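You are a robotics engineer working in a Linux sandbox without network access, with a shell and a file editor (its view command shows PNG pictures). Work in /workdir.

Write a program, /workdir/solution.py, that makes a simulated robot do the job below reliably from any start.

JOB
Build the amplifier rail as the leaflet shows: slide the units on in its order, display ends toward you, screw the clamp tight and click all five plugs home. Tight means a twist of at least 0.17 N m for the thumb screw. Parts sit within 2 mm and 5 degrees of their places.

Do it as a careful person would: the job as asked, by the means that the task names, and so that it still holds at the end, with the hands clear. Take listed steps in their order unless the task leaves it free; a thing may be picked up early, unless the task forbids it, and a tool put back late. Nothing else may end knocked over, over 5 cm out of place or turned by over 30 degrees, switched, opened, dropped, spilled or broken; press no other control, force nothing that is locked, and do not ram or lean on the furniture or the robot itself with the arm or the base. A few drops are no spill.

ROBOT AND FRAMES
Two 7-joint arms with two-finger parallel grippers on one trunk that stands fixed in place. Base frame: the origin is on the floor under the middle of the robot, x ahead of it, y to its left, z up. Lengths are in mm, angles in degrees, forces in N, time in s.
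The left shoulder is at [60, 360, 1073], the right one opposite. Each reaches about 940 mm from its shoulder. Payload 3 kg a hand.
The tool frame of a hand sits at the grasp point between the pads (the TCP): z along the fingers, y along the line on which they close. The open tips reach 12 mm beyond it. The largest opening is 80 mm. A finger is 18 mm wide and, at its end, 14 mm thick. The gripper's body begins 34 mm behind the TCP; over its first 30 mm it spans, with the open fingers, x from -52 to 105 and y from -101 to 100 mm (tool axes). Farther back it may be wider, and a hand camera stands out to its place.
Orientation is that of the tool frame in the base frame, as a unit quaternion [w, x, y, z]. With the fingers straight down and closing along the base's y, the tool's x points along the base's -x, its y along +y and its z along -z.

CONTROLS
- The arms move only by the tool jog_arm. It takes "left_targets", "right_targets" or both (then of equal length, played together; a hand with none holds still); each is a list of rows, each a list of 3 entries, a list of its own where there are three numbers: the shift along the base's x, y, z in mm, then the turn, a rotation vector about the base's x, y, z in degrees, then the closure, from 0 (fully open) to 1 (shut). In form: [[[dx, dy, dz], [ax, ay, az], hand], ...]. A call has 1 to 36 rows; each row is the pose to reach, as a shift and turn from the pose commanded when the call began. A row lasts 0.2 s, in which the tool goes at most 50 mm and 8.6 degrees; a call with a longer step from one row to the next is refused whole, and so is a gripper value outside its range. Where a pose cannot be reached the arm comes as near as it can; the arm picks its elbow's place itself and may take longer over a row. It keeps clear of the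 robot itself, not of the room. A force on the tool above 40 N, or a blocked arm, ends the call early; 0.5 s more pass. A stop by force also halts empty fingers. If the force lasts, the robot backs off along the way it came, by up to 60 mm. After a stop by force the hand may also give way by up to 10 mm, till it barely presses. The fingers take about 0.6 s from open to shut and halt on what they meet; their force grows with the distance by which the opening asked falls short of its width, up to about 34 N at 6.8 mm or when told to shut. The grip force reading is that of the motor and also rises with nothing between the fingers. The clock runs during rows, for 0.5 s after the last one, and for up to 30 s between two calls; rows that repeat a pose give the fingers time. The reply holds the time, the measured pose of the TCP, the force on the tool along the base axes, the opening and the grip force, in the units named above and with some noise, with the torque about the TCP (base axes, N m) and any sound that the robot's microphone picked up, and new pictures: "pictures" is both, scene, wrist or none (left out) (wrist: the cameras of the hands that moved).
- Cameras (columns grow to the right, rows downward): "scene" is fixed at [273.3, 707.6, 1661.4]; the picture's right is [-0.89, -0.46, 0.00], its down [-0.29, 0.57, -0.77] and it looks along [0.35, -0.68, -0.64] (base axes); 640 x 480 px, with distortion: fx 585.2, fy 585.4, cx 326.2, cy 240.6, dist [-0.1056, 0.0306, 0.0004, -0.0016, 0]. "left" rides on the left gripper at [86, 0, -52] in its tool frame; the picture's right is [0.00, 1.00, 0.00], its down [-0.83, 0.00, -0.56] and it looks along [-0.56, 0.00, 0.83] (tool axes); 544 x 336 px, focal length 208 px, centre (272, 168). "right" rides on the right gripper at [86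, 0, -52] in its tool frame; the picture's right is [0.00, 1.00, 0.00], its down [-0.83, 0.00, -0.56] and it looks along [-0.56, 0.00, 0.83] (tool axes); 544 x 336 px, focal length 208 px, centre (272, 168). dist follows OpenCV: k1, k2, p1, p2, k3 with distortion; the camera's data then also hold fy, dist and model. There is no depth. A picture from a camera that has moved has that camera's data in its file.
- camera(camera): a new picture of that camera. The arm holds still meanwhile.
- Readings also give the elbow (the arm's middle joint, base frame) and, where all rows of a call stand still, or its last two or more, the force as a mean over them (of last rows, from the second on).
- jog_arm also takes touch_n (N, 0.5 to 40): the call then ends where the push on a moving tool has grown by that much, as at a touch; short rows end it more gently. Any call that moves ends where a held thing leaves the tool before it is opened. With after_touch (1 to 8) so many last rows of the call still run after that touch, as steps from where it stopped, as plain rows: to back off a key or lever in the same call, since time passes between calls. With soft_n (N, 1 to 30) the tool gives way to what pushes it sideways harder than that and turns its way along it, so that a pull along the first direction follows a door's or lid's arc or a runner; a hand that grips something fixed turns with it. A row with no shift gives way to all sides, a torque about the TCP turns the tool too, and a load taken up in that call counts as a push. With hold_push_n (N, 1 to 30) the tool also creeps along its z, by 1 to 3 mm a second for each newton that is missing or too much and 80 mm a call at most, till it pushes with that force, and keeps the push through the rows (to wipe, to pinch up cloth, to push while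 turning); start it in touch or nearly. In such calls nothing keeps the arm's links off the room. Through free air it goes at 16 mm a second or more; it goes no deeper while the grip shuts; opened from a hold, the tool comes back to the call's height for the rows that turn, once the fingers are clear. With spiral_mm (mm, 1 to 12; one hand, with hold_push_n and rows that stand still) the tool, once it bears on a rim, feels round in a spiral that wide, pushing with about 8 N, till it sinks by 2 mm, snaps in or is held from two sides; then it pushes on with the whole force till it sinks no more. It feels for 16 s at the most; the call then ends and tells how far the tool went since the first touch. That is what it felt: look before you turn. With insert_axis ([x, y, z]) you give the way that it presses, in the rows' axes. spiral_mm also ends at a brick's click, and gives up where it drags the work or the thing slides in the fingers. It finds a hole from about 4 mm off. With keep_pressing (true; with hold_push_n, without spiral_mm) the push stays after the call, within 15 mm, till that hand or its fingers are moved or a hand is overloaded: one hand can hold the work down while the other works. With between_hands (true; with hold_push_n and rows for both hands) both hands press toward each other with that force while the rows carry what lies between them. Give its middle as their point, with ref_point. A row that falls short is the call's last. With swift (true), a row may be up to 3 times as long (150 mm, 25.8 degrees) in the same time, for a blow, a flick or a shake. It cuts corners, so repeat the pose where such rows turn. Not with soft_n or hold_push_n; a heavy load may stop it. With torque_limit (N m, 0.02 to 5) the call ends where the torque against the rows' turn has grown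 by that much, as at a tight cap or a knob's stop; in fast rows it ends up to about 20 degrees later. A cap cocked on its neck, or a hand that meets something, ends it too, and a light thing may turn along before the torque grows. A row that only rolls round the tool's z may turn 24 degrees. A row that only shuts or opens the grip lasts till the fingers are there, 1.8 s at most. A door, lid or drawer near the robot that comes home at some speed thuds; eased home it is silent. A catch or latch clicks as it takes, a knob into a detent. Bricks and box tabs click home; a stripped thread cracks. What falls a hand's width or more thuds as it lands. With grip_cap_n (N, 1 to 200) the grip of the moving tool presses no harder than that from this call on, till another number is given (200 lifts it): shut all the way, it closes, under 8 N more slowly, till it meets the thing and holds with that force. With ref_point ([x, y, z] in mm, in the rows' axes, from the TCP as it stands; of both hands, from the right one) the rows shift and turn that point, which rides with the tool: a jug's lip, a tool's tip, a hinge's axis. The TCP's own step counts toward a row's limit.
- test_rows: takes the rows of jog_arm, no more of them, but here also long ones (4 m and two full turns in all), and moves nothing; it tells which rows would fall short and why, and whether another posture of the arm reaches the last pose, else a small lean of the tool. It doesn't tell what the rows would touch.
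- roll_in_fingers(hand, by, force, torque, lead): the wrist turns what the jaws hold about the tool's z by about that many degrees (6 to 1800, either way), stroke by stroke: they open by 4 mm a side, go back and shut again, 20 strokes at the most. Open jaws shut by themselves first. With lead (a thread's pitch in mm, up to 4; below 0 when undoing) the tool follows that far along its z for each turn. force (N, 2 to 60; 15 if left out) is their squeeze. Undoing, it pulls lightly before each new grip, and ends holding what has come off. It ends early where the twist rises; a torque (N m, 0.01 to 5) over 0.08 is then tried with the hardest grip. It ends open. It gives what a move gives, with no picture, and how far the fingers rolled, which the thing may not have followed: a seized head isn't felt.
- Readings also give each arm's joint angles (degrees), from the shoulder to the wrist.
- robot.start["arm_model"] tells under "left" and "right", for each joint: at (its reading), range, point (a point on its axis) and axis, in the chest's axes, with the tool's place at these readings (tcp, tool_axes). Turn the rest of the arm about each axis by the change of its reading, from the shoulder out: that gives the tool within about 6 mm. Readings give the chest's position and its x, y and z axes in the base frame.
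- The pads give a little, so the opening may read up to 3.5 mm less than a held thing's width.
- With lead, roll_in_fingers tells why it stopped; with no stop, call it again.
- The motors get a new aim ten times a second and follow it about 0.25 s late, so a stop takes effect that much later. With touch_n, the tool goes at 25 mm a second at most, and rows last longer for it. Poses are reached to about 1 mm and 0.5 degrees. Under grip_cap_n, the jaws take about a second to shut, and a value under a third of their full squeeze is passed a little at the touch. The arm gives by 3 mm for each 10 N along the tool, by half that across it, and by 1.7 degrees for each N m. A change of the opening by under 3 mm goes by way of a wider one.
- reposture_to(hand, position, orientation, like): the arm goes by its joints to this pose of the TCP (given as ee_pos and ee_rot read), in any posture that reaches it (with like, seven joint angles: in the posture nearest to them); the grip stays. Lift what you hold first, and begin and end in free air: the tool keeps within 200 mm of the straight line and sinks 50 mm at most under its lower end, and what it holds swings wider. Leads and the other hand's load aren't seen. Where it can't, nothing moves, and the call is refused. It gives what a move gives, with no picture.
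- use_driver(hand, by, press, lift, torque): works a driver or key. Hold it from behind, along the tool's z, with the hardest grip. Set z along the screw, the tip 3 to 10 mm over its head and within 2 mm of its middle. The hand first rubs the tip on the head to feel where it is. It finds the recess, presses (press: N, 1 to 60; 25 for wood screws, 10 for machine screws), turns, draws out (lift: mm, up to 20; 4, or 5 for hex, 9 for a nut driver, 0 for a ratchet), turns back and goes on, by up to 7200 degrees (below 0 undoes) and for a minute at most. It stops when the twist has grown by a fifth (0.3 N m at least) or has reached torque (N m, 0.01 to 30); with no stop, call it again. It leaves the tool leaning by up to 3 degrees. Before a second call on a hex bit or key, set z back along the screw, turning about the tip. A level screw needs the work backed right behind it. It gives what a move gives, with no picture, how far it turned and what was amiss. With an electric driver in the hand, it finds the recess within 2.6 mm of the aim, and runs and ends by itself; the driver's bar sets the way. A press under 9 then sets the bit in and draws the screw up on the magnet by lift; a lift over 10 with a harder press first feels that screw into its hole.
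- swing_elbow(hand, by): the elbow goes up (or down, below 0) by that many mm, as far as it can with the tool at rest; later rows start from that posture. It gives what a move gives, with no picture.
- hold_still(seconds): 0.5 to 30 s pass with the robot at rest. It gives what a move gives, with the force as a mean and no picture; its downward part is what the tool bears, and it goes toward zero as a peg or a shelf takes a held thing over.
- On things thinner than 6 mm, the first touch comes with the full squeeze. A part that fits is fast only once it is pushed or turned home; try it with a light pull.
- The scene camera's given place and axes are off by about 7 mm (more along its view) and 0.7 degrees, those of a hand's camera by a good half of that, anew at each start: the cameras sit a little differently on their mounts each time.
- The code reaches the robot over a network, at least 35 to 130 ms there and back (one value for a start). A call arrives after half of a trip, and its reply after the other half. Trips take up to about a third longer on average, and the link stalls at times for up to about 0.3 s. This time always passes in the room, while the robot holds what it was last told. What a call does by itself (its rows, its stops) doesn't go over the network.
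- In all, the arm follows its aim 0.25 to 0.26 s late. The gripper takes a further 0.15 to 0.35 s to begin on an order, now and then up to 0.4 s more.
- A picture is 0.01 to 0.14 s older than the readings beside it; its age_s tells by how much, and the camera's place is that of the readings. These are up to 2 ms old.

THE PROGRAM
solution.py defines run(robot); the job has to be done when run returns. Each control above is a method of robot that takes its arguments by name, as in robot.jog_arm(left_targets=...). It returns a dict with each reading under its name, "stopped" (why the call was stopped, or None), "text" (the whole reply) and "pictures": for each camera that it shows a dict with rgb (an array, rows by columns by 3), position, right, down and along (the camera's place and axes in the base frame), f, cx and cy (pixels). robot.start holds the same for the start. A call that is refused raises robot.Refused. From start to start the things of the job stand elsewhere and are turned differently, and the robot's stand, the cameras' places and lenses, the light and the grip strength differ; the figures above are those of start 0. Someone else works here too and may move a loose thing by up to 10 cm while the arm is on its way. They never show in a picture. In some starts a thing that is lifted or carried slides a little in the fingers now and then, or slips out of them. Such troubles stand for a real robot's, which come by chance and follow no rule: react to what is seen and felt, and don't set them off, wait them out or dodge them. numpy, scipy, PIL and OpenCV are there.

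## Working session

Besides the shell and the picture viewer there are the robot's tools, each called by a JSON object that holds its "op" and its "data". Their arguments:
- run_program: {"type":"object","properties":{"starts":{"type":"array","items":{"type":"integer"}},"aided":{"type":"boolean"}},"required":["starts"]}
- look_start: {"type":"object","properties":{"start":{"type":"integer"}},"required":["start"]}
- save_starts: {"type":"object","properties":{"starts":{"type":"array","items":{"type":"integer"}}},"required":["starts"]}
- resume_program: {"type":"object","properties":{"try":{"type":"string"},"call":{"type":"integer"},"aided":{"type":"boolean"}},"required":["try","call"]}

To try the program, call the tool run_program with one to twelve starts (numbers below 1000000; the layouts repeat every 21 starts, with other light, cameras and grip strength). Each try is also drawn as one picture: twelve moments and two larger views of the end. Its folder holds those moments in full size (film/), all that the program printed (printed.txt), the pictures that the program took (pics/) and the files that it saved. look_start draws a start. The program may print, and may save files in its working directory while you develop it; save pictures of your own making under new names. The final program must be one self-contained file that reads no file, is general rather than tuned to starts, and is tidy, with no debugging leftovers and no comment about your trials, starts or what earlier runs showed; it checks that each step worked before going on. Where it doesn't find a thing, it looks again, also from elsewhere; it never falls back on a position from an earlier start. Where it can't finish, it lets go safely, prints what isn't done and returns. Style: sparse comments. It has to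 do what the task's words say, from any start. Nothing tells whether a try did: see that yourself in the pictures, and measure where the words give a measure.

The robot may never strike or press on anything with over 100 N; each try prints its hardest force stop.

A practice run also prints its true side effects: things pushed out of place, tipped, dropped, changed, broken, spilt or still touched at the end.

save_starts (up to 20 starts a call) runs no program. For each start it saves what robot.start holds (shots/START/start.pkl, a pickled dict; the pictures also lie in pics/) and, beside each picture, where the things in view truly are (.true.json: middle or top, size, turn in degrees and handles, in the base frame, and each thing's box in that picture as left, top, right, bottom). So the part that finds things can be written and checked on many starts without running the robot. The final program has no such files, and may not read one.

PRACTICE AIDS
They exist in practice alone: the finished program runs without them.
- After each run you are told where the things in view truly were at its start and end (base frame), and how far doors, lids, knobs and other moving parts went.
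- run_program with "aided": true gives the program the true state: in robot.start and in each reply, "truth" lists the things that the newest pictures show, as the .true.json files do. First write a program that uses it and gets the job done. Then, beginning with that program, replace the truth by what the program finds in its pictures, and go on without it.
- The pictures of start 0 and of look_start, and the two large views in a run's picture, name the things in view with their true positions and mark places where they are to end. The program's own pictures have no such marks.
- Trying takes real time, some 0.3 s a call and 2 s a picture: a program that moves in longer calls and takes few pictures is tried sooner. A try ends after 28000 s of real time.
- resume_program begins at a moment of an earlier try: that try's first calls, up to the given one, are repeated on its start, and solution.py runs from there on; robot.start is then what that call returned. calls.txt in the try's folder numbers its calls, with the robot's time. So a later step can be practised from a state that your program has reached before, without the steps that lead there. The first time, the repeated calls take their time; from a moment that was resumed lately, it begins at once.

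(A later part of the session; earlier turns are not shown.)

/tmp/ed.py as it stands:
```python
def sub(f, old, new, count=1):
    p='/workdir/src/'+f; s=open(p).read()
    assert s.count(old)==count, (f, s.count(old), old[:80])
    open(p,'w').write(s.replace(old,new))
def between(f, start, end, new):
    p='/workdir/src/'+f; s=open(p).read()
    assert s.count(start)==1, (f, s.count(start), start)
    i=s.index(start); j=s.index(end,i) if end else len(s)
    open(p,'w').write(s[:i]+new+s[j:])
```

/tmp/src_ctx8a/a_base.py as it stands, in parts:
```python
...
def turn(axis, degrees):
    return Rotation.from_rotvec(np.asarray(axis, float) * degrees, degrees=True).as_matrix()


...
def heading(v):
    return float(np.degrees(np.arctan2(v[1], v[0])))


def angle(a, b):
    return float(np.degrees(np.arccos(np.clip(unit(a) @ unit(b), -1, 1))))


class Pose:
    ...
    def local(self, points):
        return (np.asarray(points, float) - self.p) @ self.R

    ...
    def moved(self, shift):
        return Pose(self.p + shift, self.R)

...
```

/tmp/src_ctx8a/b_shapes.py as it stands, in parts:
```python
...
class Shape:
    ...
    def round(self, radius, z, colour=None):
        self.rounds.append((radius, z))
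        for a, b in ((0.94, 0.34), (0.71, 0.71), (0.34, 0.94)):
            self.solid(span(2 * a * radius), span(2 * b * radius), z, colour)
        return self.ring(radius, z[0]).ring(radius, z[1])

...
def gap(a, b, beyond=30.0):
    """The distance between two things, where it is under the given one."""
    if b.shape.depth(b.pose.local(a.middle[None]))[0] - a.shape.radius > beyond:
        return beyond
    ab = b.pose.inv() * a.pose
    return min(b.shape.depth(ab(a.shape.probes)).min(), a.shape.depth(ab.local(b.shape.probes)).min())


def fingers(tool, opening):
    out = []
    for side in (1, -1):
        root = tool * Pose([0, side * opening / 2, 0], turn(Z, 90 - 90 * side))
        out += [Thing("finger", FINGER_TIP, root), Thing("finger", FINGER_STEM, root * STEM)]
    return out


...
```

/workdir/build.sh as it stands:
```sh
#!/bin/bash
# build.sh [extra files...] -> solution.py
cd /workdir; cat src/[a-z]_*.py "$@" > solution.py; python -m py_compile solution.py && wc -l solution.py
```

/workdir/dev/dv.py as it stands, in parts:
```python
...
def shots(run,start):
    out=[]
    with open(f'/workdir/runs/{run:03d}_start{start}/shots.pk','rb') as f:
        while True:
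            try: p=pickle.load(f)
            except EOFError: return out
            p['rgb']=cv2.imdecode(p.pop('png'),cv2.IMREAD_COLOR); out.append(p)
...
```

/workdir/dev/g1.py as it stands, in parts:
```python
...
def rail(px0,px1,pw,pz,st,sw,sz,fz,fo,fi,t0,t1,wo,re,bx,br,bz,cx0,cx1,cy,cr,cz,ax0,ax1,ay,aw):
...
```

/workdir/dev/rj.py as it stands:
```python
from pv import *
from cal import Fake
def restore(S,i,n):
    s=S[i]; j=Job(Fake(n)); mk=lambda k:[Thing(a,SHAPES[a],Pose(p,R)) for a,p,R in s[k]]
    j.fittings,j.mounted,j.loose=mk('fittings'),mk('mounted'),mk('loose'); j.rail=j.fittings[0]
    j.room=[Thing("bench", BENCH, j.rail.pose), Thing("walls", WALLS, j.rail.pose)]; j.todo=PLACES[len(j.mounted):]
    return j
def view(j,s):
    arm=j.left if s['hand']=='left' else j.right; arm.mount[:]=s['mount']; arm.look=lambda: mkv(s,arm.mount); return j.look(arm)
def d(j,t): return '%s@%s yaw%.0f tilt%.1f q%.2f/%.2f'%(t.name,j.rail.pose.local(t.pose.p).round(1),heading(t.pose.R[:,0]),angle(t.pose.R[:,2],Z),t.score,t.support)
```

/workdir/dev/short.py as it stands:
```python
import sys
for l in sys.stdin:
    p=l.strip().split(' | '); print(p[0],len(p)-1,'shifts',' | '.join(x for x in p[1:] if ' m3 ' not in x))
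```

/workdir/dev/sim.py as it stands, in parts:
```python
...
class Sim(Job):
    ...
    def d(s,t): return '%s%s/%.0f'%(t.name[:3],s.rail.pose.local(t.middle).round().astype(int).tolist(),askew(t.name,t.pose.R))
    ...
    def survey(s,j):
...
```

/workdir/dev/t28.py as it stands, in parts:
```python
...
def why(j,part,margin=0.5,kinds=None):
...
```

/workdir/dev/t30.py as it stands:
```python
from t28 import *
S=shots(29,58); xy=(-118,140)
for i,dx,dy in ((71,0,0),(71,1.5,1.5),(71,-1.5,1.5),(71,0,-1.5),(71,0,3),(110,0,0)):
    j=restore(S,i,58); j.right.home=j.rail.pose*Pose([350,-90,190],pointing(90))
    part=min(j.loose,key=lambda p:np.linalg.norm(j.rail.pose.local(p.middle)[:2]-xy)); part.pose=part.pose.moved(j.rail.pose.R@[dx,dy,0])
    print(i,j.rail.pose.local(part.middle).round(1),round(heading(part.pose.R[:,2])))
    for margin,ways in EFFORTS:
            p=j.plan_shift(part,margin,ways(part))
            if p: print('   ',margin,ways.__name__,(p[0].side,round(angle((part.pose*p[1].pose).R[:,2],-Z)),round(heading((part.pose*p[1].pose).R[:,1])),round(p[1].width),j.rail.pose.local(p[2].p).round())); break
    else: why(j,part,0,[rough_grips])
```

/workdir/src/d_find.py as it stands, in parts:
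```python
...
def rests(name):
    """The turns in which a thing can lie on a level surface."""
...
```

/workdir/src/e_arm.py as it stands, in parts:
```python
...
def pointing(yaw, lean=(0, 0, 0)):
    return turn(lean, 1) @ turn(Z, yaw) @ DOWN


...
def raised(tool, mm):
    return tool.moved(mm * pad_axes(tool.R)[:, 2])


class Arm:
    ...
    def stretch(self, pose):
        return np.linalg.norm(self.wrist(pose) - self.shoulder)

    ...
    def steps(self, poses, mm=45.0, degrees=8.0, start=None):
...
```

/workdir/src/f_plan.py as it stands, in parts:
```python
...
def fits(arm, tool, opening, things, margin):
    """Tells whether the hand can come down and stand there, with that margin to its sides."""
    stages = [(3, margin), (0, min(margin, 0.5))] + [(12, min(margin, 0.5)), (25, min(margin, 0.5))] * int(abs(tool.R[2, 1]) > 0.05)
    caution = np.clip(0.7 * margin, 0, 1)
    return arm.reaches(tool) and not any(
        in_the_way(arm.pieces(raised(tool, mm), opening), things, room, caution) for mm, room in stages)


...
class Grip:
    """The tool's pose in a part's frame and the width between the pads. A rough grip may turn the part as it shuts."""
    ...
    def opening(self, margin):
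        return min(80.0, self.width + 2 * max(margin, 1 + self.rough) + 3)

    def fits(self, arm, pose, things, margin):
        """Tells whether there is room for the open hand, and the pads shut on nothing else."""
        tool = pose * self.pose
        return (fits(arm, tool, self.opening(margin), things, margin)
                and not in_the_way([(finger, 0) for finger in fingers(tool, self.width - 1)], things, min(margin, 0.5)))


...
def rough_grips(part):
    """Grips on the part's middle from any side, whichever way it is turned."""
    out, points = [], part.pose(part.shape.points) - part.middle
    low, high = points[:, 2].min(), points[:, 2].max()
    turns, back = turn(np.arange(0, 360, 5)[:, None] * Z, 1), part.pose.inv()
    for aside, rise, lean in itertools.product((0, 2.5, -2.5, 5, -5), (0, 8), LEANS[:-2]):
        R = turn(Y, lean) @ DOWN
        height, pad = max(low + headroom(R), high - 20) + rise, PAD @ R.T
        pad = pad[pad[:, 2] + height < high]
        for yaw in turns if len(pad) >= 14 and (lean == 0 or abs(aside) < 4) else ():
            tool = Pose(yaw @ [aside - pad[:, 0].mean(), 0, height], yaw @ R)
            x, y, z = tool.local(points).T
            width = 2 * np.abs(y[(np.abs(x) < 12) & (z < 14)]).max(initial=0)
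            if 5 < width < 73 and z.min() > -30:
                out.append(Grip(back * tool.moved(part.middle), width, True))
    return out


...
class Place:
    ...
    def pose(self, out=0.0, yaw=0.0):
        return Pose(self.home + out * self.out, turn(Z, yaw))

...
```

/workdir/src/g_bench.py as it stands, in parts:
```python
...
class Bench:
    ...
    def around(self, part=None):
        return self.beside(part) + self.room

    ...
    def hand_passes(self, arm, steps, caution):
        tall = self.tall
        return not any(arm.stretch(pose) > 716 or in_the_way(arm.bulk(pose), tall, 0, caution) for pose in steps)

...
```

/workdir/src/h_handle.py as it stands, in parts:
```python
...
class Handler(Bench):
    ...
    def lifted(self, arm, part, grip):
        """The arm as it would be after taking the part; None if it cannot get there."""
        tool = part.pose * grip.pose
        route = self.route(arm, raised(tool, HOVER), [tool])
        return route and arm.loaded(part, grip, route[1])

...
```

```bash
cd /workdir/dev; export OMP_NUM_THREADS=1 OPENBLAS_NUM_THREADS=1; cat > t31.py <<'E'
from t28 import *
S=shots(29,58); xy=(-118,140)
j=restore(S,71,58); j.right.home=j.rail.pose*Pose([350,-90,190],pointing(90))
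part=min(j.loose,key=lambda p:np.linalg.norm(j.rail.pose.local(p.middle)[:2]-xy)); arm=j.left; L=j.fittings[1]
for g in rough_grips(part):
    tool=part.pose*g.pose
    if fits(arm,tool,g.opening(0),j.around(part),0):
        print(round(heading(tool.R[:,1])),round(g.width),j.rail.pose.local(tool.p).round(1),[[round(float(gap(f,L)),1) for f in fingers(tool,w)] for w in (g.opening(0),g.width-1)])
print(j.rail.pose.local(L.pose([[-210,0,0],[-210,25,0]])))
E
python t31.py
```

```text
-110 29 [-119.   138.    16.2] [[7.4, 24.8, 1.4, 16.8], [6.3, 23.7, -0.9, 15.3]]
-105 30 [-118.8  138.    16.2] [[5.9, 22.3, 3.2, 18.8], [5.1, 21.5, -0.2, 17.3]]
-100 30 [-118.7  138.    16.2] [[4.4, 19.7, 4.7, 20.7], [3.9, 19.3, 1.0, 19.1]]
-95 30 [-118.6  137.9   16.2] [[2.9, 17.1, 6.1, 22.5], [2.8, 17.0, 2.6, 20.7]]
-115 28 [-120.1  135.8   16.2] [[10.8, 29.2, 0.5, 16.9], [9.5, 27.8, -0.3, 15.4]]
-110 29 [-119.8  135.7   16.2] [[9.4, 26.8, 2.2, 18.9], [8.4, 25.8, 0.8, 17.5]]
-105 30 [-119.5  135.6   16.2] [[8.0, 24.4, 3.9, 20.8], [7.2, 23.6, 1.9, 19.3]]
-100 30 [-119.1  135.5   16.2] [[6.5, 21.9, 5.5, 22.7], [6.1, 21.4, 3.0, 21.1]]
-95 30 [-118.8  135.5   16.2] [[5.1, 19.3, 7.1, 24.4], [4.9, 19.1, 4.4, 22.7]]
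-90 30 [-118.4  135.4   16.2] [[3.1, 16.7, 8.5, 26.0], [3.3, 16.9, 5.7, 24.2]]
-110 29 [-118.1  140.4   16.2] [[5.3, 22.7, 0.7, 14.7], [4.3, 21.7, -3.0, 13.2]]
-105 30 [-118.2  140.4   16.2] [[3.8, 20.2, 2.6, 16.8], [3.0, 19.4, -1.3, 15.2]]
[[-130.03012109  148.89609555    0.00297753]
 [-129.02600457  170.52291968  -12.49791155]]
```

```bash
cd /workdir/dev; export OMP_NUM_THREADS=1 OPENBLAS_NUM_THREADS=1; python - <<'E'
from ed import *
sub('f_plan.py','fingers(tool, self.width - 1)], things, min(margin, 0.5)))','fingers(tool, self.width - 1)], things, min(margin, 0.5), 0))')
E
python t30.py; (python sim.py 0 1 2 3 4 5 6 7 8 9 | python short.py > /tmp/o1 & python sim.py 10 11 12 13 14 15 16 17 18 19 | python short.py > /tmp/o2; wait); cat /tmp/o1 /tmp/o2 | cut -c1-330
```

```text
71 [-118.4  139.5    5. ] -132
    0.5 rough_grips ('left', 30, -100, 30, array([-132., -118.,    5.]))
71 [-116.9  141.     5. ] -132
    0.5 rough_grips ('left', 30, -100, 30, array([-132., -118.,    5.]))
71 [-119.9  141.     5. ] -132
    0.5 rough_grips ('left', 30, -105, 30, array([-132., -118.,    5.]))
71 [-118.4  138.     5. ] -132
    0.5 rough_grips ('left', 30, -100, 30, array([-132., -118.,    5.]))
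71 [-118.4  142.5    5. ] -132
    0.5 rough_grips ('left', 30, -100, 30, array([-132., -118.,    5.]))
110 [-124.7  147.5    4.9] -110
  rough_grips left 3960 {'reach': 3803, 'leaflet': 138, 'board': 19} 0.4 0.5
  rough_grips right 3960 {'reach': 3960} 0.4 0.2
0 55s longest 15s sim 619s tucks 3 links 14 10 shifts !!the end unit cannot be gripped where it lies | FAIL
1 34s longest 1s sim 535s tucks 1 links 18 5 shifts 
2 40s longest 4s sim 601s tucks 3 links 13 7 shifts SHIFT r whi[-2, 85, 12]/0 m1.5 lean30 ROUGH->whi[435, 30, 12]/0 | SHIFT r scr[-72, -117, 9]/0 m1.5 lean0 ROUGH->scr[285, -150, 9]/0
3 33s longest 3s sim 496s tucks 3 links 30 4 shifts SHIFT r scr[-48, 65, 9]/0 m1.5 lean15->scr[-195, -150, 9]/0
4 32s longest 2s sim 539s tucks 3 links 15 5 shifts 
5 37s longest 2s sim 561s tucks 3 links 26 5 shifts 
6 35s longest 2s sim 516s tucks 3 links 16 5 shifts (overlap scr[125, 35, 9]/0) | SHIFT r scr[125, 35, 9]/0 m1.5 lean0->scr[-75, -150, 9]/0
7 45s longest 3s sim 662s tucks 2 links 15 9 shifts 
8 37s longest 3s sim 530s tucks 3 links 23 5 shifts SHIFT r end[356, 166, 18]/0 m1.5 lean40 ROUGH->end[360, 0, 18]/0
9 37s longest 2s sim 552s tucks 2 links 17 6 shifts SHIFT r whi[-44, 14, 5]/90 m1.5 lean0 ROUGH->whi[-165, -135, 5]/90
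10 40s longest 2s sim 526s tucks 3 links 48 5 shifts 
11 46s longest 9s sim 515s tucks 2 links 25 3 shifts SHIFT r whi[-93, -74, 12]/0 m1.5 lean0 ROUGH->whi[-225, -150, 12]/0
12 44s longest 5s sim 565s tucks 4 links 38 5 shifts SHIFT r gre[-33, 89, 12]/0 m1.5 lean30->gre[-180, -150, 12]/0
13 42s longest 2s sim 599s tucks 4 links 19 7 shifts 
14 35s longest 5s sim 563s tucks 4 links 20 6 shifts SHIFT r scr[137, -34, 9]/0 m1.5 lean0 ROUGH->scr[285, -150, 9]/0
15 48s longest 3s sim 606s tucks 3 links 40 7 shifts SHIFT r whi[-14, 67, 5]/90 m1.5 lean0 ROUGH->whi[-165, -150, 5]/90
16 31s longest 3s sim 532s tucks 1 links 43 5 shifts SHIFT l whi[-118, 89, 5]/90 m1.5 lean30 ROUGH->whi[-150, -150, 5]/90
17 29s longest 1s sim 532s tucks 2 links 19 5 shifts 
18 41s longest 2s sim 673s tucks 3 links 16 9 shifts SHIFT r whi[-56, -20, 5]/90 m1.5 lean0 ROUGH->whi[0, -150, 5]/90 | SHIFT l scr[-172, 82, 9]/0 m1.5 lean22 ROUGH->scr[135, -150, 9]/0
19 34s longest 3s sim 570s tucks 3 links 13 6 shifts SHIFT r scr[-58, 66, 9]/0 m1.5 lean0 ROUGH->scr[-120, -150, 9]/0
```

```bash
cd /workdir/dev; export OMP_NUM_THREADS=1 OPENBLAS_NUM_THREADS=1; python - <<'E'
from ed import *
sub('f_plan.py','''                out.append(Grip(back * tool.moved(part.middle), width, True))
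    return out
''','''                cost = width / 12 + abs(aside) / 3 + rise / 10 + (lean / 35) ** 2
                out.append((cost, Grip(back * tool.moved(part.middle), width, True)))
    return [grip for _, grip in sorted(out, key=lambda pair: pair[0])]
''')
E
python - <<'E'
from rj import *
for run,st in ((29,53),(29,56),(29,58),(29,60),(29,63),(29,75),(27,28),(27,48),(27,50),(27,23),(27,30)):
    S=shots(run,st); i=next(i for i,s in enumerate(S) if len(s['fittings'])==3); j=restore(S,i,st); print(st%21,d(j,j.fittings[1]),d(j,j.fittings[2]))
E
cat > t32.py <<'E'
from sim import *
from t28 import why
j=Sim(0,0); j.survey(0); part=[p for p in j.loose if p.name=='end unit'][0]; print(j.d(part),j.rail.pose.local(j.fittings[1].pose.p),heading(j.fittings[1].pose.R[:,0]),gap(part,j.fittings[1],200)); why(j,part,0.5)
E
python t32.py
```

```text
11 leaflet@[178.5 138.   -0. ] yaw-90 tilt30.0 q0.00/0.00 board@[-131.7   38.6    0. ] yaw-85 tilt0.0 q0.00/0.00
14 leaflet@[132.9 123.7  -0. ] yaw-89 tilt30.0 q0.00/0.00 board@[-155.9 -113.4   -0. ] yaw-82 tilt0.0 q0.00/0.00
16 leaflet@[ 79.3 139.3  -0. ] yaw-93 tilt30.0 q0.00/0.00 board@[-148.5   25.7   -0. ] yaw-90 tilt0.0 q0.00/0.00
18 leaflet@[ 41.4 118.7  -0. ] yaw-89 tilt30.0 q0.00/0.00 board@[-139.1   -9.8    0. ] yaw90 tilt0.0 q0.00/0.00
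0 leaflet@[ 73.8 121.9  -0. ] yaw-90 tilt30.0 q0.00/0.00 board@[-139.8   -9.1   -0. ] yaw90 tilt0.0 q0.00/0.00
12 leaflet@[ 70.5 143.6  -0. ] yaw-92 tilt30.0 q0.00/0.00 board@[-139.3   -9.7   -0. ] yaw90 tilt0.0 q0.00/0.00
7 leaflet@[128.3 123.2  -0. ] yaw-92 tilt30.0 q0.00/0.00 board@[-107.4    9.5   -0. ] yaw74 tilt0.0 q0.00/0.00
6 leaflet@[112.2 132.    0. ] yaw-87 tilt30.0 q0.00/0.00 board@[-139.9   -9.8   -0. ] yaw90 tilt0.0 q0.00/0.00
8 leaflet@[ 87.4 128.1  -0. ] yaw-88 tilt30.0 q0.00/0.00 board@[-129.5   19.7   -0. ] yaw-82 tilt0.0 q0.00/0.00
2 leaflet@[ 11.8 131.6  -0. ] yaw-97 tilt30.0 q0.00/0.00 board@[-142.8  -60.5   -0. ] yaw-100 tilt0.0 q0.00/0.00
9 leaflet@[127.1 126.1  -0. ] yaw-87 tilt30.0 q0.00/0.00 board@[-126.8   13.6   -0. ] yaw-86 tilt0.0 q0.00/0.00
end[355, 183, 18]/0 [103.41070563 133.46419958   0.        ] -96.76861310260058 28.397790616423737
  grips left 1494 {'reach': 1494} 0.2 0.1
  grips right 1494 {'reach': 1156, 'leaflet': 338} 0.2 0.3
  rough_grips left 4924 {'reach': 4924} 0.4 0.2
  rough_grips right 4924 {'reach': 3934, 'ok lean45': 14, 'ok lean40': 15, 'ok lean35': 3, 'leaflet': 958} 0.4 1.6
```

```bash
cd /workdir/dev; export OMP_NUM_THREADS=1 OPENBLAS_NUM_THREADS=1; sed -i 's/^LEAF=.*/LEAF={0:(75,122,0),1:(38,130,-1),2:(12,132,-7),3:(74,115,1),4:(131,81,-5),5:(21,133,-1),6:(112,132,3),7:(128,123,-2),8:(88,127,3),9:(126,126,3),10:(96,137,-2),11:(178,138,0),12:(70,144,-2),14:(133,124,1),16:(79,89,-3),18:(41,119,1)}/' sim.py; cat >> t32.py <<'E'
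j.fittings[1].pose=j.rail.pose*Pose([103.4,133.5,0],turn(Z,-6.8)@rests('leaflet')[0])
arm=j.right
for g in rough_grips(part):
    if g.fits(arm,part.pose,j.around(part),0.5):
        tool=part.pose*g.pose; down=arm.steps([raised(tool,45),tool],40,10,tool.moved(100*Z))
        print(round(heading(tool.R[:,1])),round(angle(tool.R[:,2],-Z)),round(g.width),[round(arm.stretch(p)) for p in down],j.hand_passes(arm,down,0),bool(j.lifted(arm,part,g)))
E
python t32.py | tail -n +6 | head -12
```

```text
145 45 17 [700, 704, 708, 713] False False
140 45 20 [691, 695, 699, 704] False False
140 40 24 [696, 701, 705, 709] False False
135 40 28 [689, 693, 698, 703] False False
135 45 24 [683, 687, 692, 697] False False
140 35 23 [702, 705, 709, 714] False False
130 45 27 [676, 680, 685, 690] False False
140 40 21 [695, 699, 703, 707] False False
145 45 18 [701, 705, 709, 714] False False
145 45 18 [699, 703, 707, 712] False False
140 40 23 [698, 702, 706, 711] False False
135 40 24 [688, 692, 696, 700] False False
```

```bash
cd /workdir && ./build.sh dev/hook.py
```

```text
2074 solution.py
```

{"op": "run_program", "data": {"starts": [74,79,34,36,38,40,20,33]}}

```text
start 74: the program ran to its end; ended at 1194 s after 539 calls; force stops 0; side effects: none; picture: runs/030_start74/film.png
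truly, at the start (base frame, mm): gateway unit middle [583.0, -355.0, 758.0], turned 85.0 degrees; rail amplifier middle [563.0, -263.0, 759.0], turned 127.0 degrees; rail amplifier middle [674.0, -577.0, 759.0], turned -96.0 degrees; rail amplifier middle [672.0, -491.0, 759.0], turned 51.0 degrees; rail amplifier middle [784.0, -552.0, 759.0], turned 82.0 degrees; end unit middle [726.0, -375.0, 758.0], turned 9.0 degrees; end clamp middle [560.0, -464.0, 750.0], turned -122.0 degrees; terminal plug middle [755.0, 136.0, 752.0], turned 130.0 degrees; amplifier plug middle [701.0, -44.0, 752.0], turned 38.0 degrees; amplifier plug middle [609.0, -11.0, 752.0], turned 107.0 degrees; amplifier plug middle [684.0, -166.0, 758.0], turned 127.0 degrees; amplifier plug middle [622.0, -165.0, 752.0], turned -173.0 degrees; thumb screw middle [587.0, -74.0, 748.0], turned 31.0 degrees; plug board middle [764.0, -6.0, 753.0], turned -85.0 degrees
truly, at the end (base frame, mm): gateway unit middle [725.0, -151.0, 773.0], turned -90.0 degrees; rail amplifier middle [725.0, -169.0, 774.0], turned -90.0 degrees; rail amplifier middle [725.0, -181.0, 774.0], turned -90.0 degrees; rail amplifier middle [725.0, -193.0, 774.0], turned -90.0 degrees; rail amplifier middle [725.0, -205.0, 774.0], turned -90.0 degrees; end unit middle [725.0, -217.0, 773.0], turned -90.0 degrees; end clamp middle [725.0, -232.0, 765.0], turned 90.0 degrees; terminal plug middle [748.0, -150.0, 795.0], turned 91.0 degrees; amplifier plug middle [748.0, -181.0, 795.0], turned -90.0 degrees; amplifier plug middle [748.0, -193.0, 795.0], turned -89.0 degrees; amplifier plug middle [748.0, -169.0, 795.0], turned -91.0 degrees; amplifier plug middle [748.0, -205.0, 796.0], turned -89.0 degrees; thumb screw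 middle [725.0, -231.0, 782.0], turned -67.0 degrees; amplifier rail leaflet middle [964.0, -318.0, 873.0], turned -90.0 degrees; blue work shorts middle [673.0, 565.0, 743.0]
Trying again: stopped in row 9 (right hand): the held thing left the tool; the commanded pose is now the measured one
Trying again: stopped in row 2 (left hand): the held thing left the tool; the commanded pose is now the measured one
The rail is built.
sim 1194 s, real 1513 s, cpu 177 s, 86 pics

start 79: the program ran to its end; ended at 1293 s after 595 calls; force stops 0; side effects: none; picture: runs/030_start79/film.png
truly, at the start (base frame, mm): gateway unit middle [776.0, -452.0, 758.0], turned -66.0 degrees; rail amplifier middle [651.0, -280.0, 759.0], turned 160.0 degrees; rail amplifier middle [574.0, -419.0, 759.0], turned -115.0 degrees; rail amplifier middle [625.0, -535.0, 759.0], turned 24.0 degrees; rail amplifier middle [592.0, -83.0, 759.0], turned -118.0 degrees; end unit middle [869.0, -512.0, 758.0], turned -165.0 degrees; end clamp middle [636.0, -203.0, 750.0], turned -89.0 degrees; terminal plug middle [649.0, 175.0, 752.0], turned 41.0 degrees; amplifier plug middle [635.0, -23.0, 752.0], turned -118.0 degrees; amplifier plug middle [840.0, 97.0, 752.0], turned -25.0 degrees; amplifier plug middle [588.0, -145.0, 752.0], turned 26.0 degrees; amplifier plug middle [864.0, 31.0, 745.0], turned 47.0 degrees; thumb screw middle [762.0, -341.0, 748.0], turned -52.0 degrees
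truly, at the end (base frame, mm): gateway unit middle [725.0, -100.0, 773.0], turned -90.0 degrees; rail amplifier middle [725.0, -118.0, 774.0], turned -90.0 degrees; rail amplifier middle [725.0, -130.0, 774.0], turned -90.0 degrees; rail amplifier middle [725.0, -142.0, 774.0], turned -90.0 degrees; rail amplifier middle [725.0, -154.0, 774.0], turned -90.0 degrees; end unit middle [725.0, -166.0, 773.0], turned -90.0 degrees; end clamp middle [725.0, -181.0, 765.0], turned -90.0 degrees; terminal plug middle [748.0, -100.0, 795.0], turned -90.0 degrees; amplifier plug middle [749.0, -154.0, 795.0], turned -90.0 degrees; amplifier plug middle [748.0, -118.0, 795.0], turned 90.0 degrees; amplifier plug middle [749.0, -142.0, 795.0], turned 90.0 degrees; amplifier plug middle [749.0, -130.0, 795.0], turned -90.0 degrees; thumb screw middle [725.0, -181.0, 782.0], turned -167.0 degrees; amplifier rail leaflet middle [965.0, -172.0, 873.0], turned -93.0 degrees
Trying again: the gateway is not where it was
Trying again: stopped in row 12 (right hand): the held thing left the tool; the commanded pose is now the measured one
Trying again: the white plug is not where it was
The rail is built.
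sim 1293 s, real 1646 s, cpu 165 s, 97 pics

start 34: the program ran to its end; ended at 1183 s after 534 calls; force stops 0; side effects: none; picture: runs/030_start34/film.png
truly, at the start (base frame, mm): gateway unit middle [584.0, -341.0, 758.0], turned 116.0 degrees; rail amplifier middle [612.0, -630.0, 759.0], turned -166.0 degrees; rail amplifier middle [838.0, -532.0, 759.0], turned 154.0 degrees; rail amplifier middle [617.0, -436.0, 759.0], turned 176.0 degrees; rail amplifier middle [799.0, -231.0, 759.0], turned -18.0 degrees; end unit middle [615.0, -259.0, 758.0], turned -99.0 degrees; end clamp middle [700.0, -505.0, 750.0], turned -65.0 degrees; terminal plug middle [571.0, -136.0, 752.0], turned -66.0 degrees; amplifier plug middle [605.0, -220.0, 752.0], turned 24.0 degrees; amplifier plug middle [758.0, -191.0, 758.0], turned -166.0 degrees; amplifier plug middle [736.0, -362.0, 745.0], turned 168.0 degrees; amplifier plug middle [692.0, -277.0, 758.0], turned 48.0 degrees; thumb screw middle [815.0, 71.0, 748.0], turned -151.0 degrees; plug board middle [715.0, 2.0, 753.0], turned -90.0 degrees
truly, at the end (base frame, mm): gateway unit middle [725.0, -150.0, 773.0], turned -90.0 degrees; rail amplifier middle [725.0, -168.0, 774.0], turned -90.0 degrees; rail amplifier middle [725.0, -180.0, 774.0], turned -90.0 degrees; rail amplifier middle [725.0, -192.0, 774.0], turned -90.0 degrees; rail amplifier middle [725.0, -204.0, 774.0], turned -90.0 degrees; end unit middle [725.0, -216.0, 773.0], turned -90.0 degrees; end clamp middle [725.0, -231.0, 765.0], turned 90.0 degrees; terminal plug middle [748.0, -150.0, 795.0], turned 90.0 degrees; amplifier plug middle [748.0, -204.0, 795.0], turned 90.0 degrees; amplifier plug middle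 [749.0, -168.0, 795.0], turned -90.0 degrees; amplifier plug middle [749.0, -192.0, 795.0], turned -90.0 degrees; amplifier plug middle [749.0, -180.0, 795.0], turned 90.0 degrees; thumb screw middle [725.0, -231.0, 782.0], turned -76.0 degrees; amplifier rail leaflet middle [953.0, -246.0, 873.0], turned -94.0 degrees; blue work shorts middle [673.0, 565.0, 743.0]
Trying again: the screw is not where it was
The rail is built.
sim 1183 s, real 1459 s, cpu 146 s, 83 pics

start 36: the program ran to its end; ended at 1156 s after 536 calls; force stops 0; side effects: none; picture: runs/030_start36/film.png
truly, at the start (base frame, mm): gateway unit middle [718.0, -486.0, 758.0], turned 103.0 degrees; rail amplifier middle [601.0, -310.0, 759.0], turned 91.0 degrees; rail amplifier middle [642.0, -193.0, 759.0], turned 9.0 degrees; rail amplifier middle [622.0, -265.0, 759.0], turned -66.0 degrees; rail amplifier middle [616.0, -90.0, 759.0], turned 10.0 degrees; end unit middle [643.0, -372.0, 758.0], turned -116.0 degrees; end clamp middle [802.0, -291.0, 750.0], turned 28.0 degrees; terminal plug middle [806.0, 150.0, 752.0], turned 155.0 degrees; amplifier plug middle [812.0, -66.0, 752.0], turned 20.0 degrees; amplifier plug middle [603.0, -189.0, 752.0], turned -80.0 degrees; amplifier plug middle [579.0, -140.0, 752.0], turned -136.0 degrees; amplifier plug middle [792.0, -73.0, 745.0], turned -13.0 degrees; thumb screw middle [623.0, -9.0, 748.0], turned -80.0 degrees; plug board middle [715.0, 52.0, 753.0], turned -90.0 degrees
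truly, at the end (base frame, mm): gateway unit middle [725.0, -100.0, 773.0], turned -90.0 degrees; rail amplifier middle [725.0, -118.0, 774.0], turned -90.0 degrees; rail amplifier middle [725.0, -130.0, 774.0], turned -90.0 degrees; rail amplifier middle [725.0, -142.0, 774.0], turned -90.0 degrees; rail amplifier middle [725.0, -154.0, 774.0], turned -90.0 degrees; end unit middle [725.0, -167.0, 773.0], turned -90.0 degrees; end clamp middle [725.0, -181.0, 765.0], turned -90.0 degrees; terminal plug middle [749.0, -100.0, 795.0], turned 89.0 degrees; amplifier plug middle [749.0, -142.0, 795.0], turned 90.0 degrees; amplifier plug middle [749.0, -118.0, 795.0], turned 90.0 degrees; amplifier plug middle [748.0, -154.0, 795.0], turned -90.0 degrees; amplifier plug middle [749.0, -130.0, 795.0], turned 90.0 degrees; thumb screw middle [725.0, -181.0, 782.0], turned 106.0 degrees; blue work shorts middle [673.0, 615.0, 743.0]
Trying again: the white plug may lie the other way round
Trying again: the gateway is not where it was
Trying again: stopped in row 4 (right hand): the force on the tool changed by as much as was asked; the commanded pose now lies on the row's line, as far along as the tool got
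The rail is built.
sim 1156 s, real 1468 s, cpu 154 s, 87 pics

start 38: the program ran to its end; ended at 1081 s after 513 calls; force stops 0; side effects: none; picture: runs/030_start38/film.png
truly, at the start (base frame, mm): gateway unit middle [815.0, -389.0, 758.0], turned -140.0 degrees; rail amplifier middle [704.0, -73.0, 759.0], turned -30.0 degrees; rail amplifier middle [733.0, -413.0, 759.0], turned -31.0 degrees; rail amplifier middle [723.0, -235.0, 759.0], turned -79.0 degrees; rail amplifier middle [614.0, -300.0, 759.0], turned -104.0 degrees; end unit middle [734.0, -501.0, 758.0], turned -65.0 degrees; end clamp middle [645.0, -106.0, 750.0], turned 180.0 degrees; terminal plug middle [833.0, 4.0, 752.0], turned 130.0 degrees; amplifier plug middle [659.0, 179.0, 752.0], turned 89.0 degrees; amplifier plug middle [777.0, 185.0, 752.0], turned 76.0 degrees; amplifier plug middle [854.0, 73.0, 752.0], turned -138.0 degrees; amplifier plug middle [629.0, 50.0, 752.0], turned 140.0 degrees; thumb screw middle [631.0, 127.0, 749.0], turned 55.0 degrees; plug board middle [765.0, 102.0, 753.0], turned -90.0 degrees
truly, at the end (base frame, mm): gateway unit middle [775.0, -50.0, 773.0], turned -90.0 degrees; rail amplifier middle [775.0, -68.0, 774.0], turned -90.0 degrees; rail amplifier middle [775.0, -80.0, 774.0], turned -90.0 degrees; rail amplifier middle [775.0, -92.0, 774.0], turned -90.0 degrees; rail amplifier middle [775.0, -104.0, 774.0], turned -90.0 degrees; end unit middle [775.0, -116.0, 773.0], turned -90.0 degrees; end clamp middle [775.0, -131.0, 765.0], turned -90.0 degrees; terminal plug middle [799.0, -50.0, 795.0], turned -89.0 degrees; amplifier plug middle [799.0, -68.0, 795.0], turned 90.0 degrees; amplifier plug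 middle [799.0, -80.0, 795.0], turned -91.0 degrees; amplifier plug middle [798.0, -104.0, 795.0], turned -90.0 degrees; amplifier plug middle [799.0, -92.0, 795.0], turned -90.0 degrees; thumb screw middle [775.0, -131.0, 782.0], turned 80.0 degrees; amplifier rail leaflet middle [1006.0, -170.0, 873.0], turned -83.0 degrees
Trying again: the green plug may lie the other way round
Trying again: the screw is not where it was
The rail is built.
sim 1081 s, real 1398 s, cpu 145 s, 83 pics

start 40: the program ran to its end; ended at 1136 s after 526 calls; force stops 0; side effects: none; picture: runs/030_start40/film.png
truly, at the start (base frame, mm): gateway unit middle [783.0, -608.0, 758.0], turned 124.0 degrees; rail amplifier middle [741.0, -431.0, 759.0], turned -21.0 degrees; rail amplifier middle [622.0, -335.0, 759.0], turned 84.0 degrees; rail amplifier middle [568.0, -588.0, 759.0], turned -31.0 degrees; rail amplifier middle [797.0, -463.0, 759.0], turned 13.0 degrees; end unit middle [730.0, -346.0, 758.0], turned 69.0 degrees; end clamp middle [718.0, -518.0, 750.0], turned -69.0 degrees; terminal plug middle [741.0, -95.0, 752.0], turned -173.0 degrees; amplifier plug middle [646.0, -76.0, 752.0], turned -38.0 degrees; amplifier plug middle [750.0, 80.0, 752.0], turned -95.0 degrees; amplifier plug middle [613.0, 88.0, 752.0], turned -78.0 degrees; amplifier plug middle [819.0, -160.0, 745.0], turned -47.0 degrees; thumb screw middle [791.0, -79.0, 748.0], turned 140.0 degrees; blue work shorts middle [673.0, 565.0, 743.0]
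truly, at the end (base frame, mm): gateway unit middle [725.0, -150.0, 773.0], turned -90.0 degrees; rail amplifier middle [725.0, -168.0, 774.0], turned -90.0 degrees; rail amplifier middle [725.0, -180.0, 774.0], turned -90.0 degrees; rail amplifier middle [725.0, -192.0, 774.0], turned -90.0 degrees; rail amplifier middle [725.0, -204.0, 774.0], turned -90.0 degrees; end unit middle [725.0, -216.0, 773.0], turned -90.0 degrees; end clamp middle [725.0, -231.0, 765.0], turned -90.0 degrees; terminal plug middle [749.0, -150.0, 795.0], turned 89.0 degrees; amplifier plug middle [748.0, -204.0, 795.0], turned 90.0 degrees; amplifier plug middle [748.0, -180.0, 795.0], turned 90.0 degrees; amplifier plug middle [749.0, -168.0, 795.0], turned -90.0 degrees; amplifier plug middle [748.0, -192.0, 795.0], turned 90.0 degrees; thumb screw middle [725.0, -231.0, 782.0], turned -49.0 degrees; amplifier rail leaflet middle [945.0, -280.0, 873.0], turned -88.0 degrees; blue work shorts middle [673.0, 565.0, 743.0]
Trying again: the green plug may lie the other way round
The rail is built.
sim 1136 s, real 1468 s, cpu 162 s, 82 pics

start 20: the program ran to its end; ended at 1099 s after 492 calls; force stops 0; side effects: none; picture: runs/030_start20/film.png
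truly, at the start (base frame, mm): gateway unit middle [627.0, -184.0, 758.0], turned -91.0 degrees; rail amplifier middle [760.0, -411.0, 759.0], turned 110.0 degrees; rail amplifier middle [613.0, -347.0, 759.0], turned 89.0 degrees; rail amplifier middle [694.0, -493.0, 759.0], turned 33.0 degrees; rail amplifier middle [726.0, -327.0, 759.0], turned -5.0 degrees; end unit middle [595.0, -414.0, 758.0], turned -143.0 degrees; end clamp middle [938.0, -450.0, 750.0], turned -80.0 degrees; terminal plug middle [623.0, -136.0, 752.0], turned 180.0 degrees; amplifier plug middle [560.0, -119.0, 752.0], turned 159.0 degrees; amplifier plug middle [601.0, 114.0, 752.0], turned 51.0 degrees; amplifier plug middle [567.0, -54.0, 752.0], turned -55.0 degrees; amplifier plug middle [667.0, -128.0, 752.0], turned -111.0 degrees; thumb screw middle [779.0, 33.0, 748.0], turned 177.0 degrees; plug board middle [669.0, 61.0, 753.0], turned -57.0 degrees; amplifier rail leaflet middle [947.0, -88.0, 873.0], turned -82.0 degrees
truly, at the end (base frame, mm): gateway unit middle [725.0, -100.0, 773.0], turned -90.0 degrees; rail amplifier middle [725.0, -118.0, 774.0], turned -90.0 degrees; rail amplifier middle [725.0, -130.0, 774.0], turned -90.0 degrees; rail amplifier middle [725.0, -142.0, 774.0], turned -90.0 degrees; rail amplifier middle [725.0, -154.0, 774.0], turned -90.0 degrees; end unit middle [725.0, -166.0, 773.0], turned -90.0 degrees; end clamp middle [725.0, -182.0, 765.0], turned -90.0 degrees; terminal plug middle [749.0, -100.0, 795.0], turned -90.0 degrees; amplifier plug middle [748.0, -130.0, 795.0], turned -91.0 degrees; amplifier plug middle [748.0, -118.0, 795.0], turned 89.0 degrees; amplifier plug middle [748.0, -143.0, 795.0], turned 89.0 degrees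; amplifier plug middle [748.0, -154.0, 795.0], turned 90.0 degrees; thumb screw middle [725.0, -181.0, 782.0], turned -72.0 degrees
Trying again: stopped in row 8 (right hand): the held thing left the tool; the commanded pose is now the measured one
The rail is built.
sim 1099 s, real 1411 s, cpu 154 s, 79 pics

start 33: the program ran to its end; ended at 1081 s after 498 calls; force stops 0; side effects: none; picture: runs/030_start33/film.png
truly, at the start (base frame, mm): gateway unit middle [577.0, -93.0, 758.0], turned 3.0 degrees; rail amplifier middle [699.0, -413.0, 759.0], turned 85.0 degrees; rail amplifier middle [868.0, -442.0, 759.0], turned -3.0 degrees; rail amplifier middle [722.0, -543.0, 759.0], turned -77.0 degrees; rail amplifier middle [633.0, -301.0, 759.0], turned 58.0 degrees; end unit middle [609.0, -522.0, 758.0], turned 84.0 degrees; end clamp middle [613.0, -173.0, 750.0], turned -121.0 degrees; terminal plug middle [814.0, -54.0, 752.0], turned -48.0 degrees; amplifier plug middle [752.0, 149.0, 752.0], turned 113.0 degrees; amplifier plug middle [560.0, -234.0, 752.0], turned -12.0 degrees; amplifier plug middle [623.0, -239.0, 752.0], turned 48.0 degrees; amplifier plug middle [632.0, 25.0, 752.0], turned 88.0 degrees; thumb screw middle [626.0, 195.0, 748.0], turned -84.0 degrees; plug board middle [715.0, 52.0, 753.0], turned -90.0 degrees
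truly, at the end (base frame, mm): gateway unit middle [725.0, -101.0, 773.0], turned -91.0 degrees; rail amplifier middle [725.0, -119.0, 774.0], turned -91.0 degrees; rail amplifier middle [725.0, -131.0, 774.0], turned -91.0 degrees; rail amplifier middle [725.0, -143.0, 774.0], turned -91.0 degrees; rail amplifier middle [725.0, -155.0, 774.0], turned -91.0 degrees; end unit middle [725.0, -167.0, 773.0], turned -91.0 degrees; end clamp middle [725.0, -182.0, 765.0], turned -90.0 degrees; terminal plug middle [748.0, -101.0, 795.0], turned -91.0 degrees; amplifier plug middle [748.0, -119.0, 795.0], turned 89.0 degrees; amplifier plug middle [748.0, -143.0, 795.0], turned 89.0 degrees; amplifier plug middle [748.0, -155.0, 795.0], turned 90.0 degrees; amplifier plug middle [748.0, -131.0, 795.0], turned 89.0 degrees; thumb screw middle [725.0, -181.0, 782.0], turned 111.0 degrees; blue work shorts middle [673.0, 615.0, 743.0]; amplifier rail leaflet middle [970.0, -162.0, 873.0], turned -92.0 degrees
Trying again: stopped in row 7 (right hand): the held thing left the tool; the commanded pose is now the measured one
The rail is built.
sim 1081 s, real 1366 s, cpu 137 s, 79 pics
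```

```bash
cd /workdir; ls; wc -l src/*.py solution.py; ls runs 2>/dev/null | tail -5
```

```text
__pycache__
build.sh
dev
pics
runs
shots
solution.py
src
start0
truthlib.py
v
    62 src/a_base.py
   224 src/b_shapes.py
   151 src/c_fit.py
   344 src/d_find.py
   201 src/e_arm.py
   166 src/f_plan.py
   280 src/g_bench.py
   293 src/h_handle.py
   272 src/i_job.py
  2074 solution.py
  4067 total
030_start36
030_start38
030_start40
030_start74
030_start79
```

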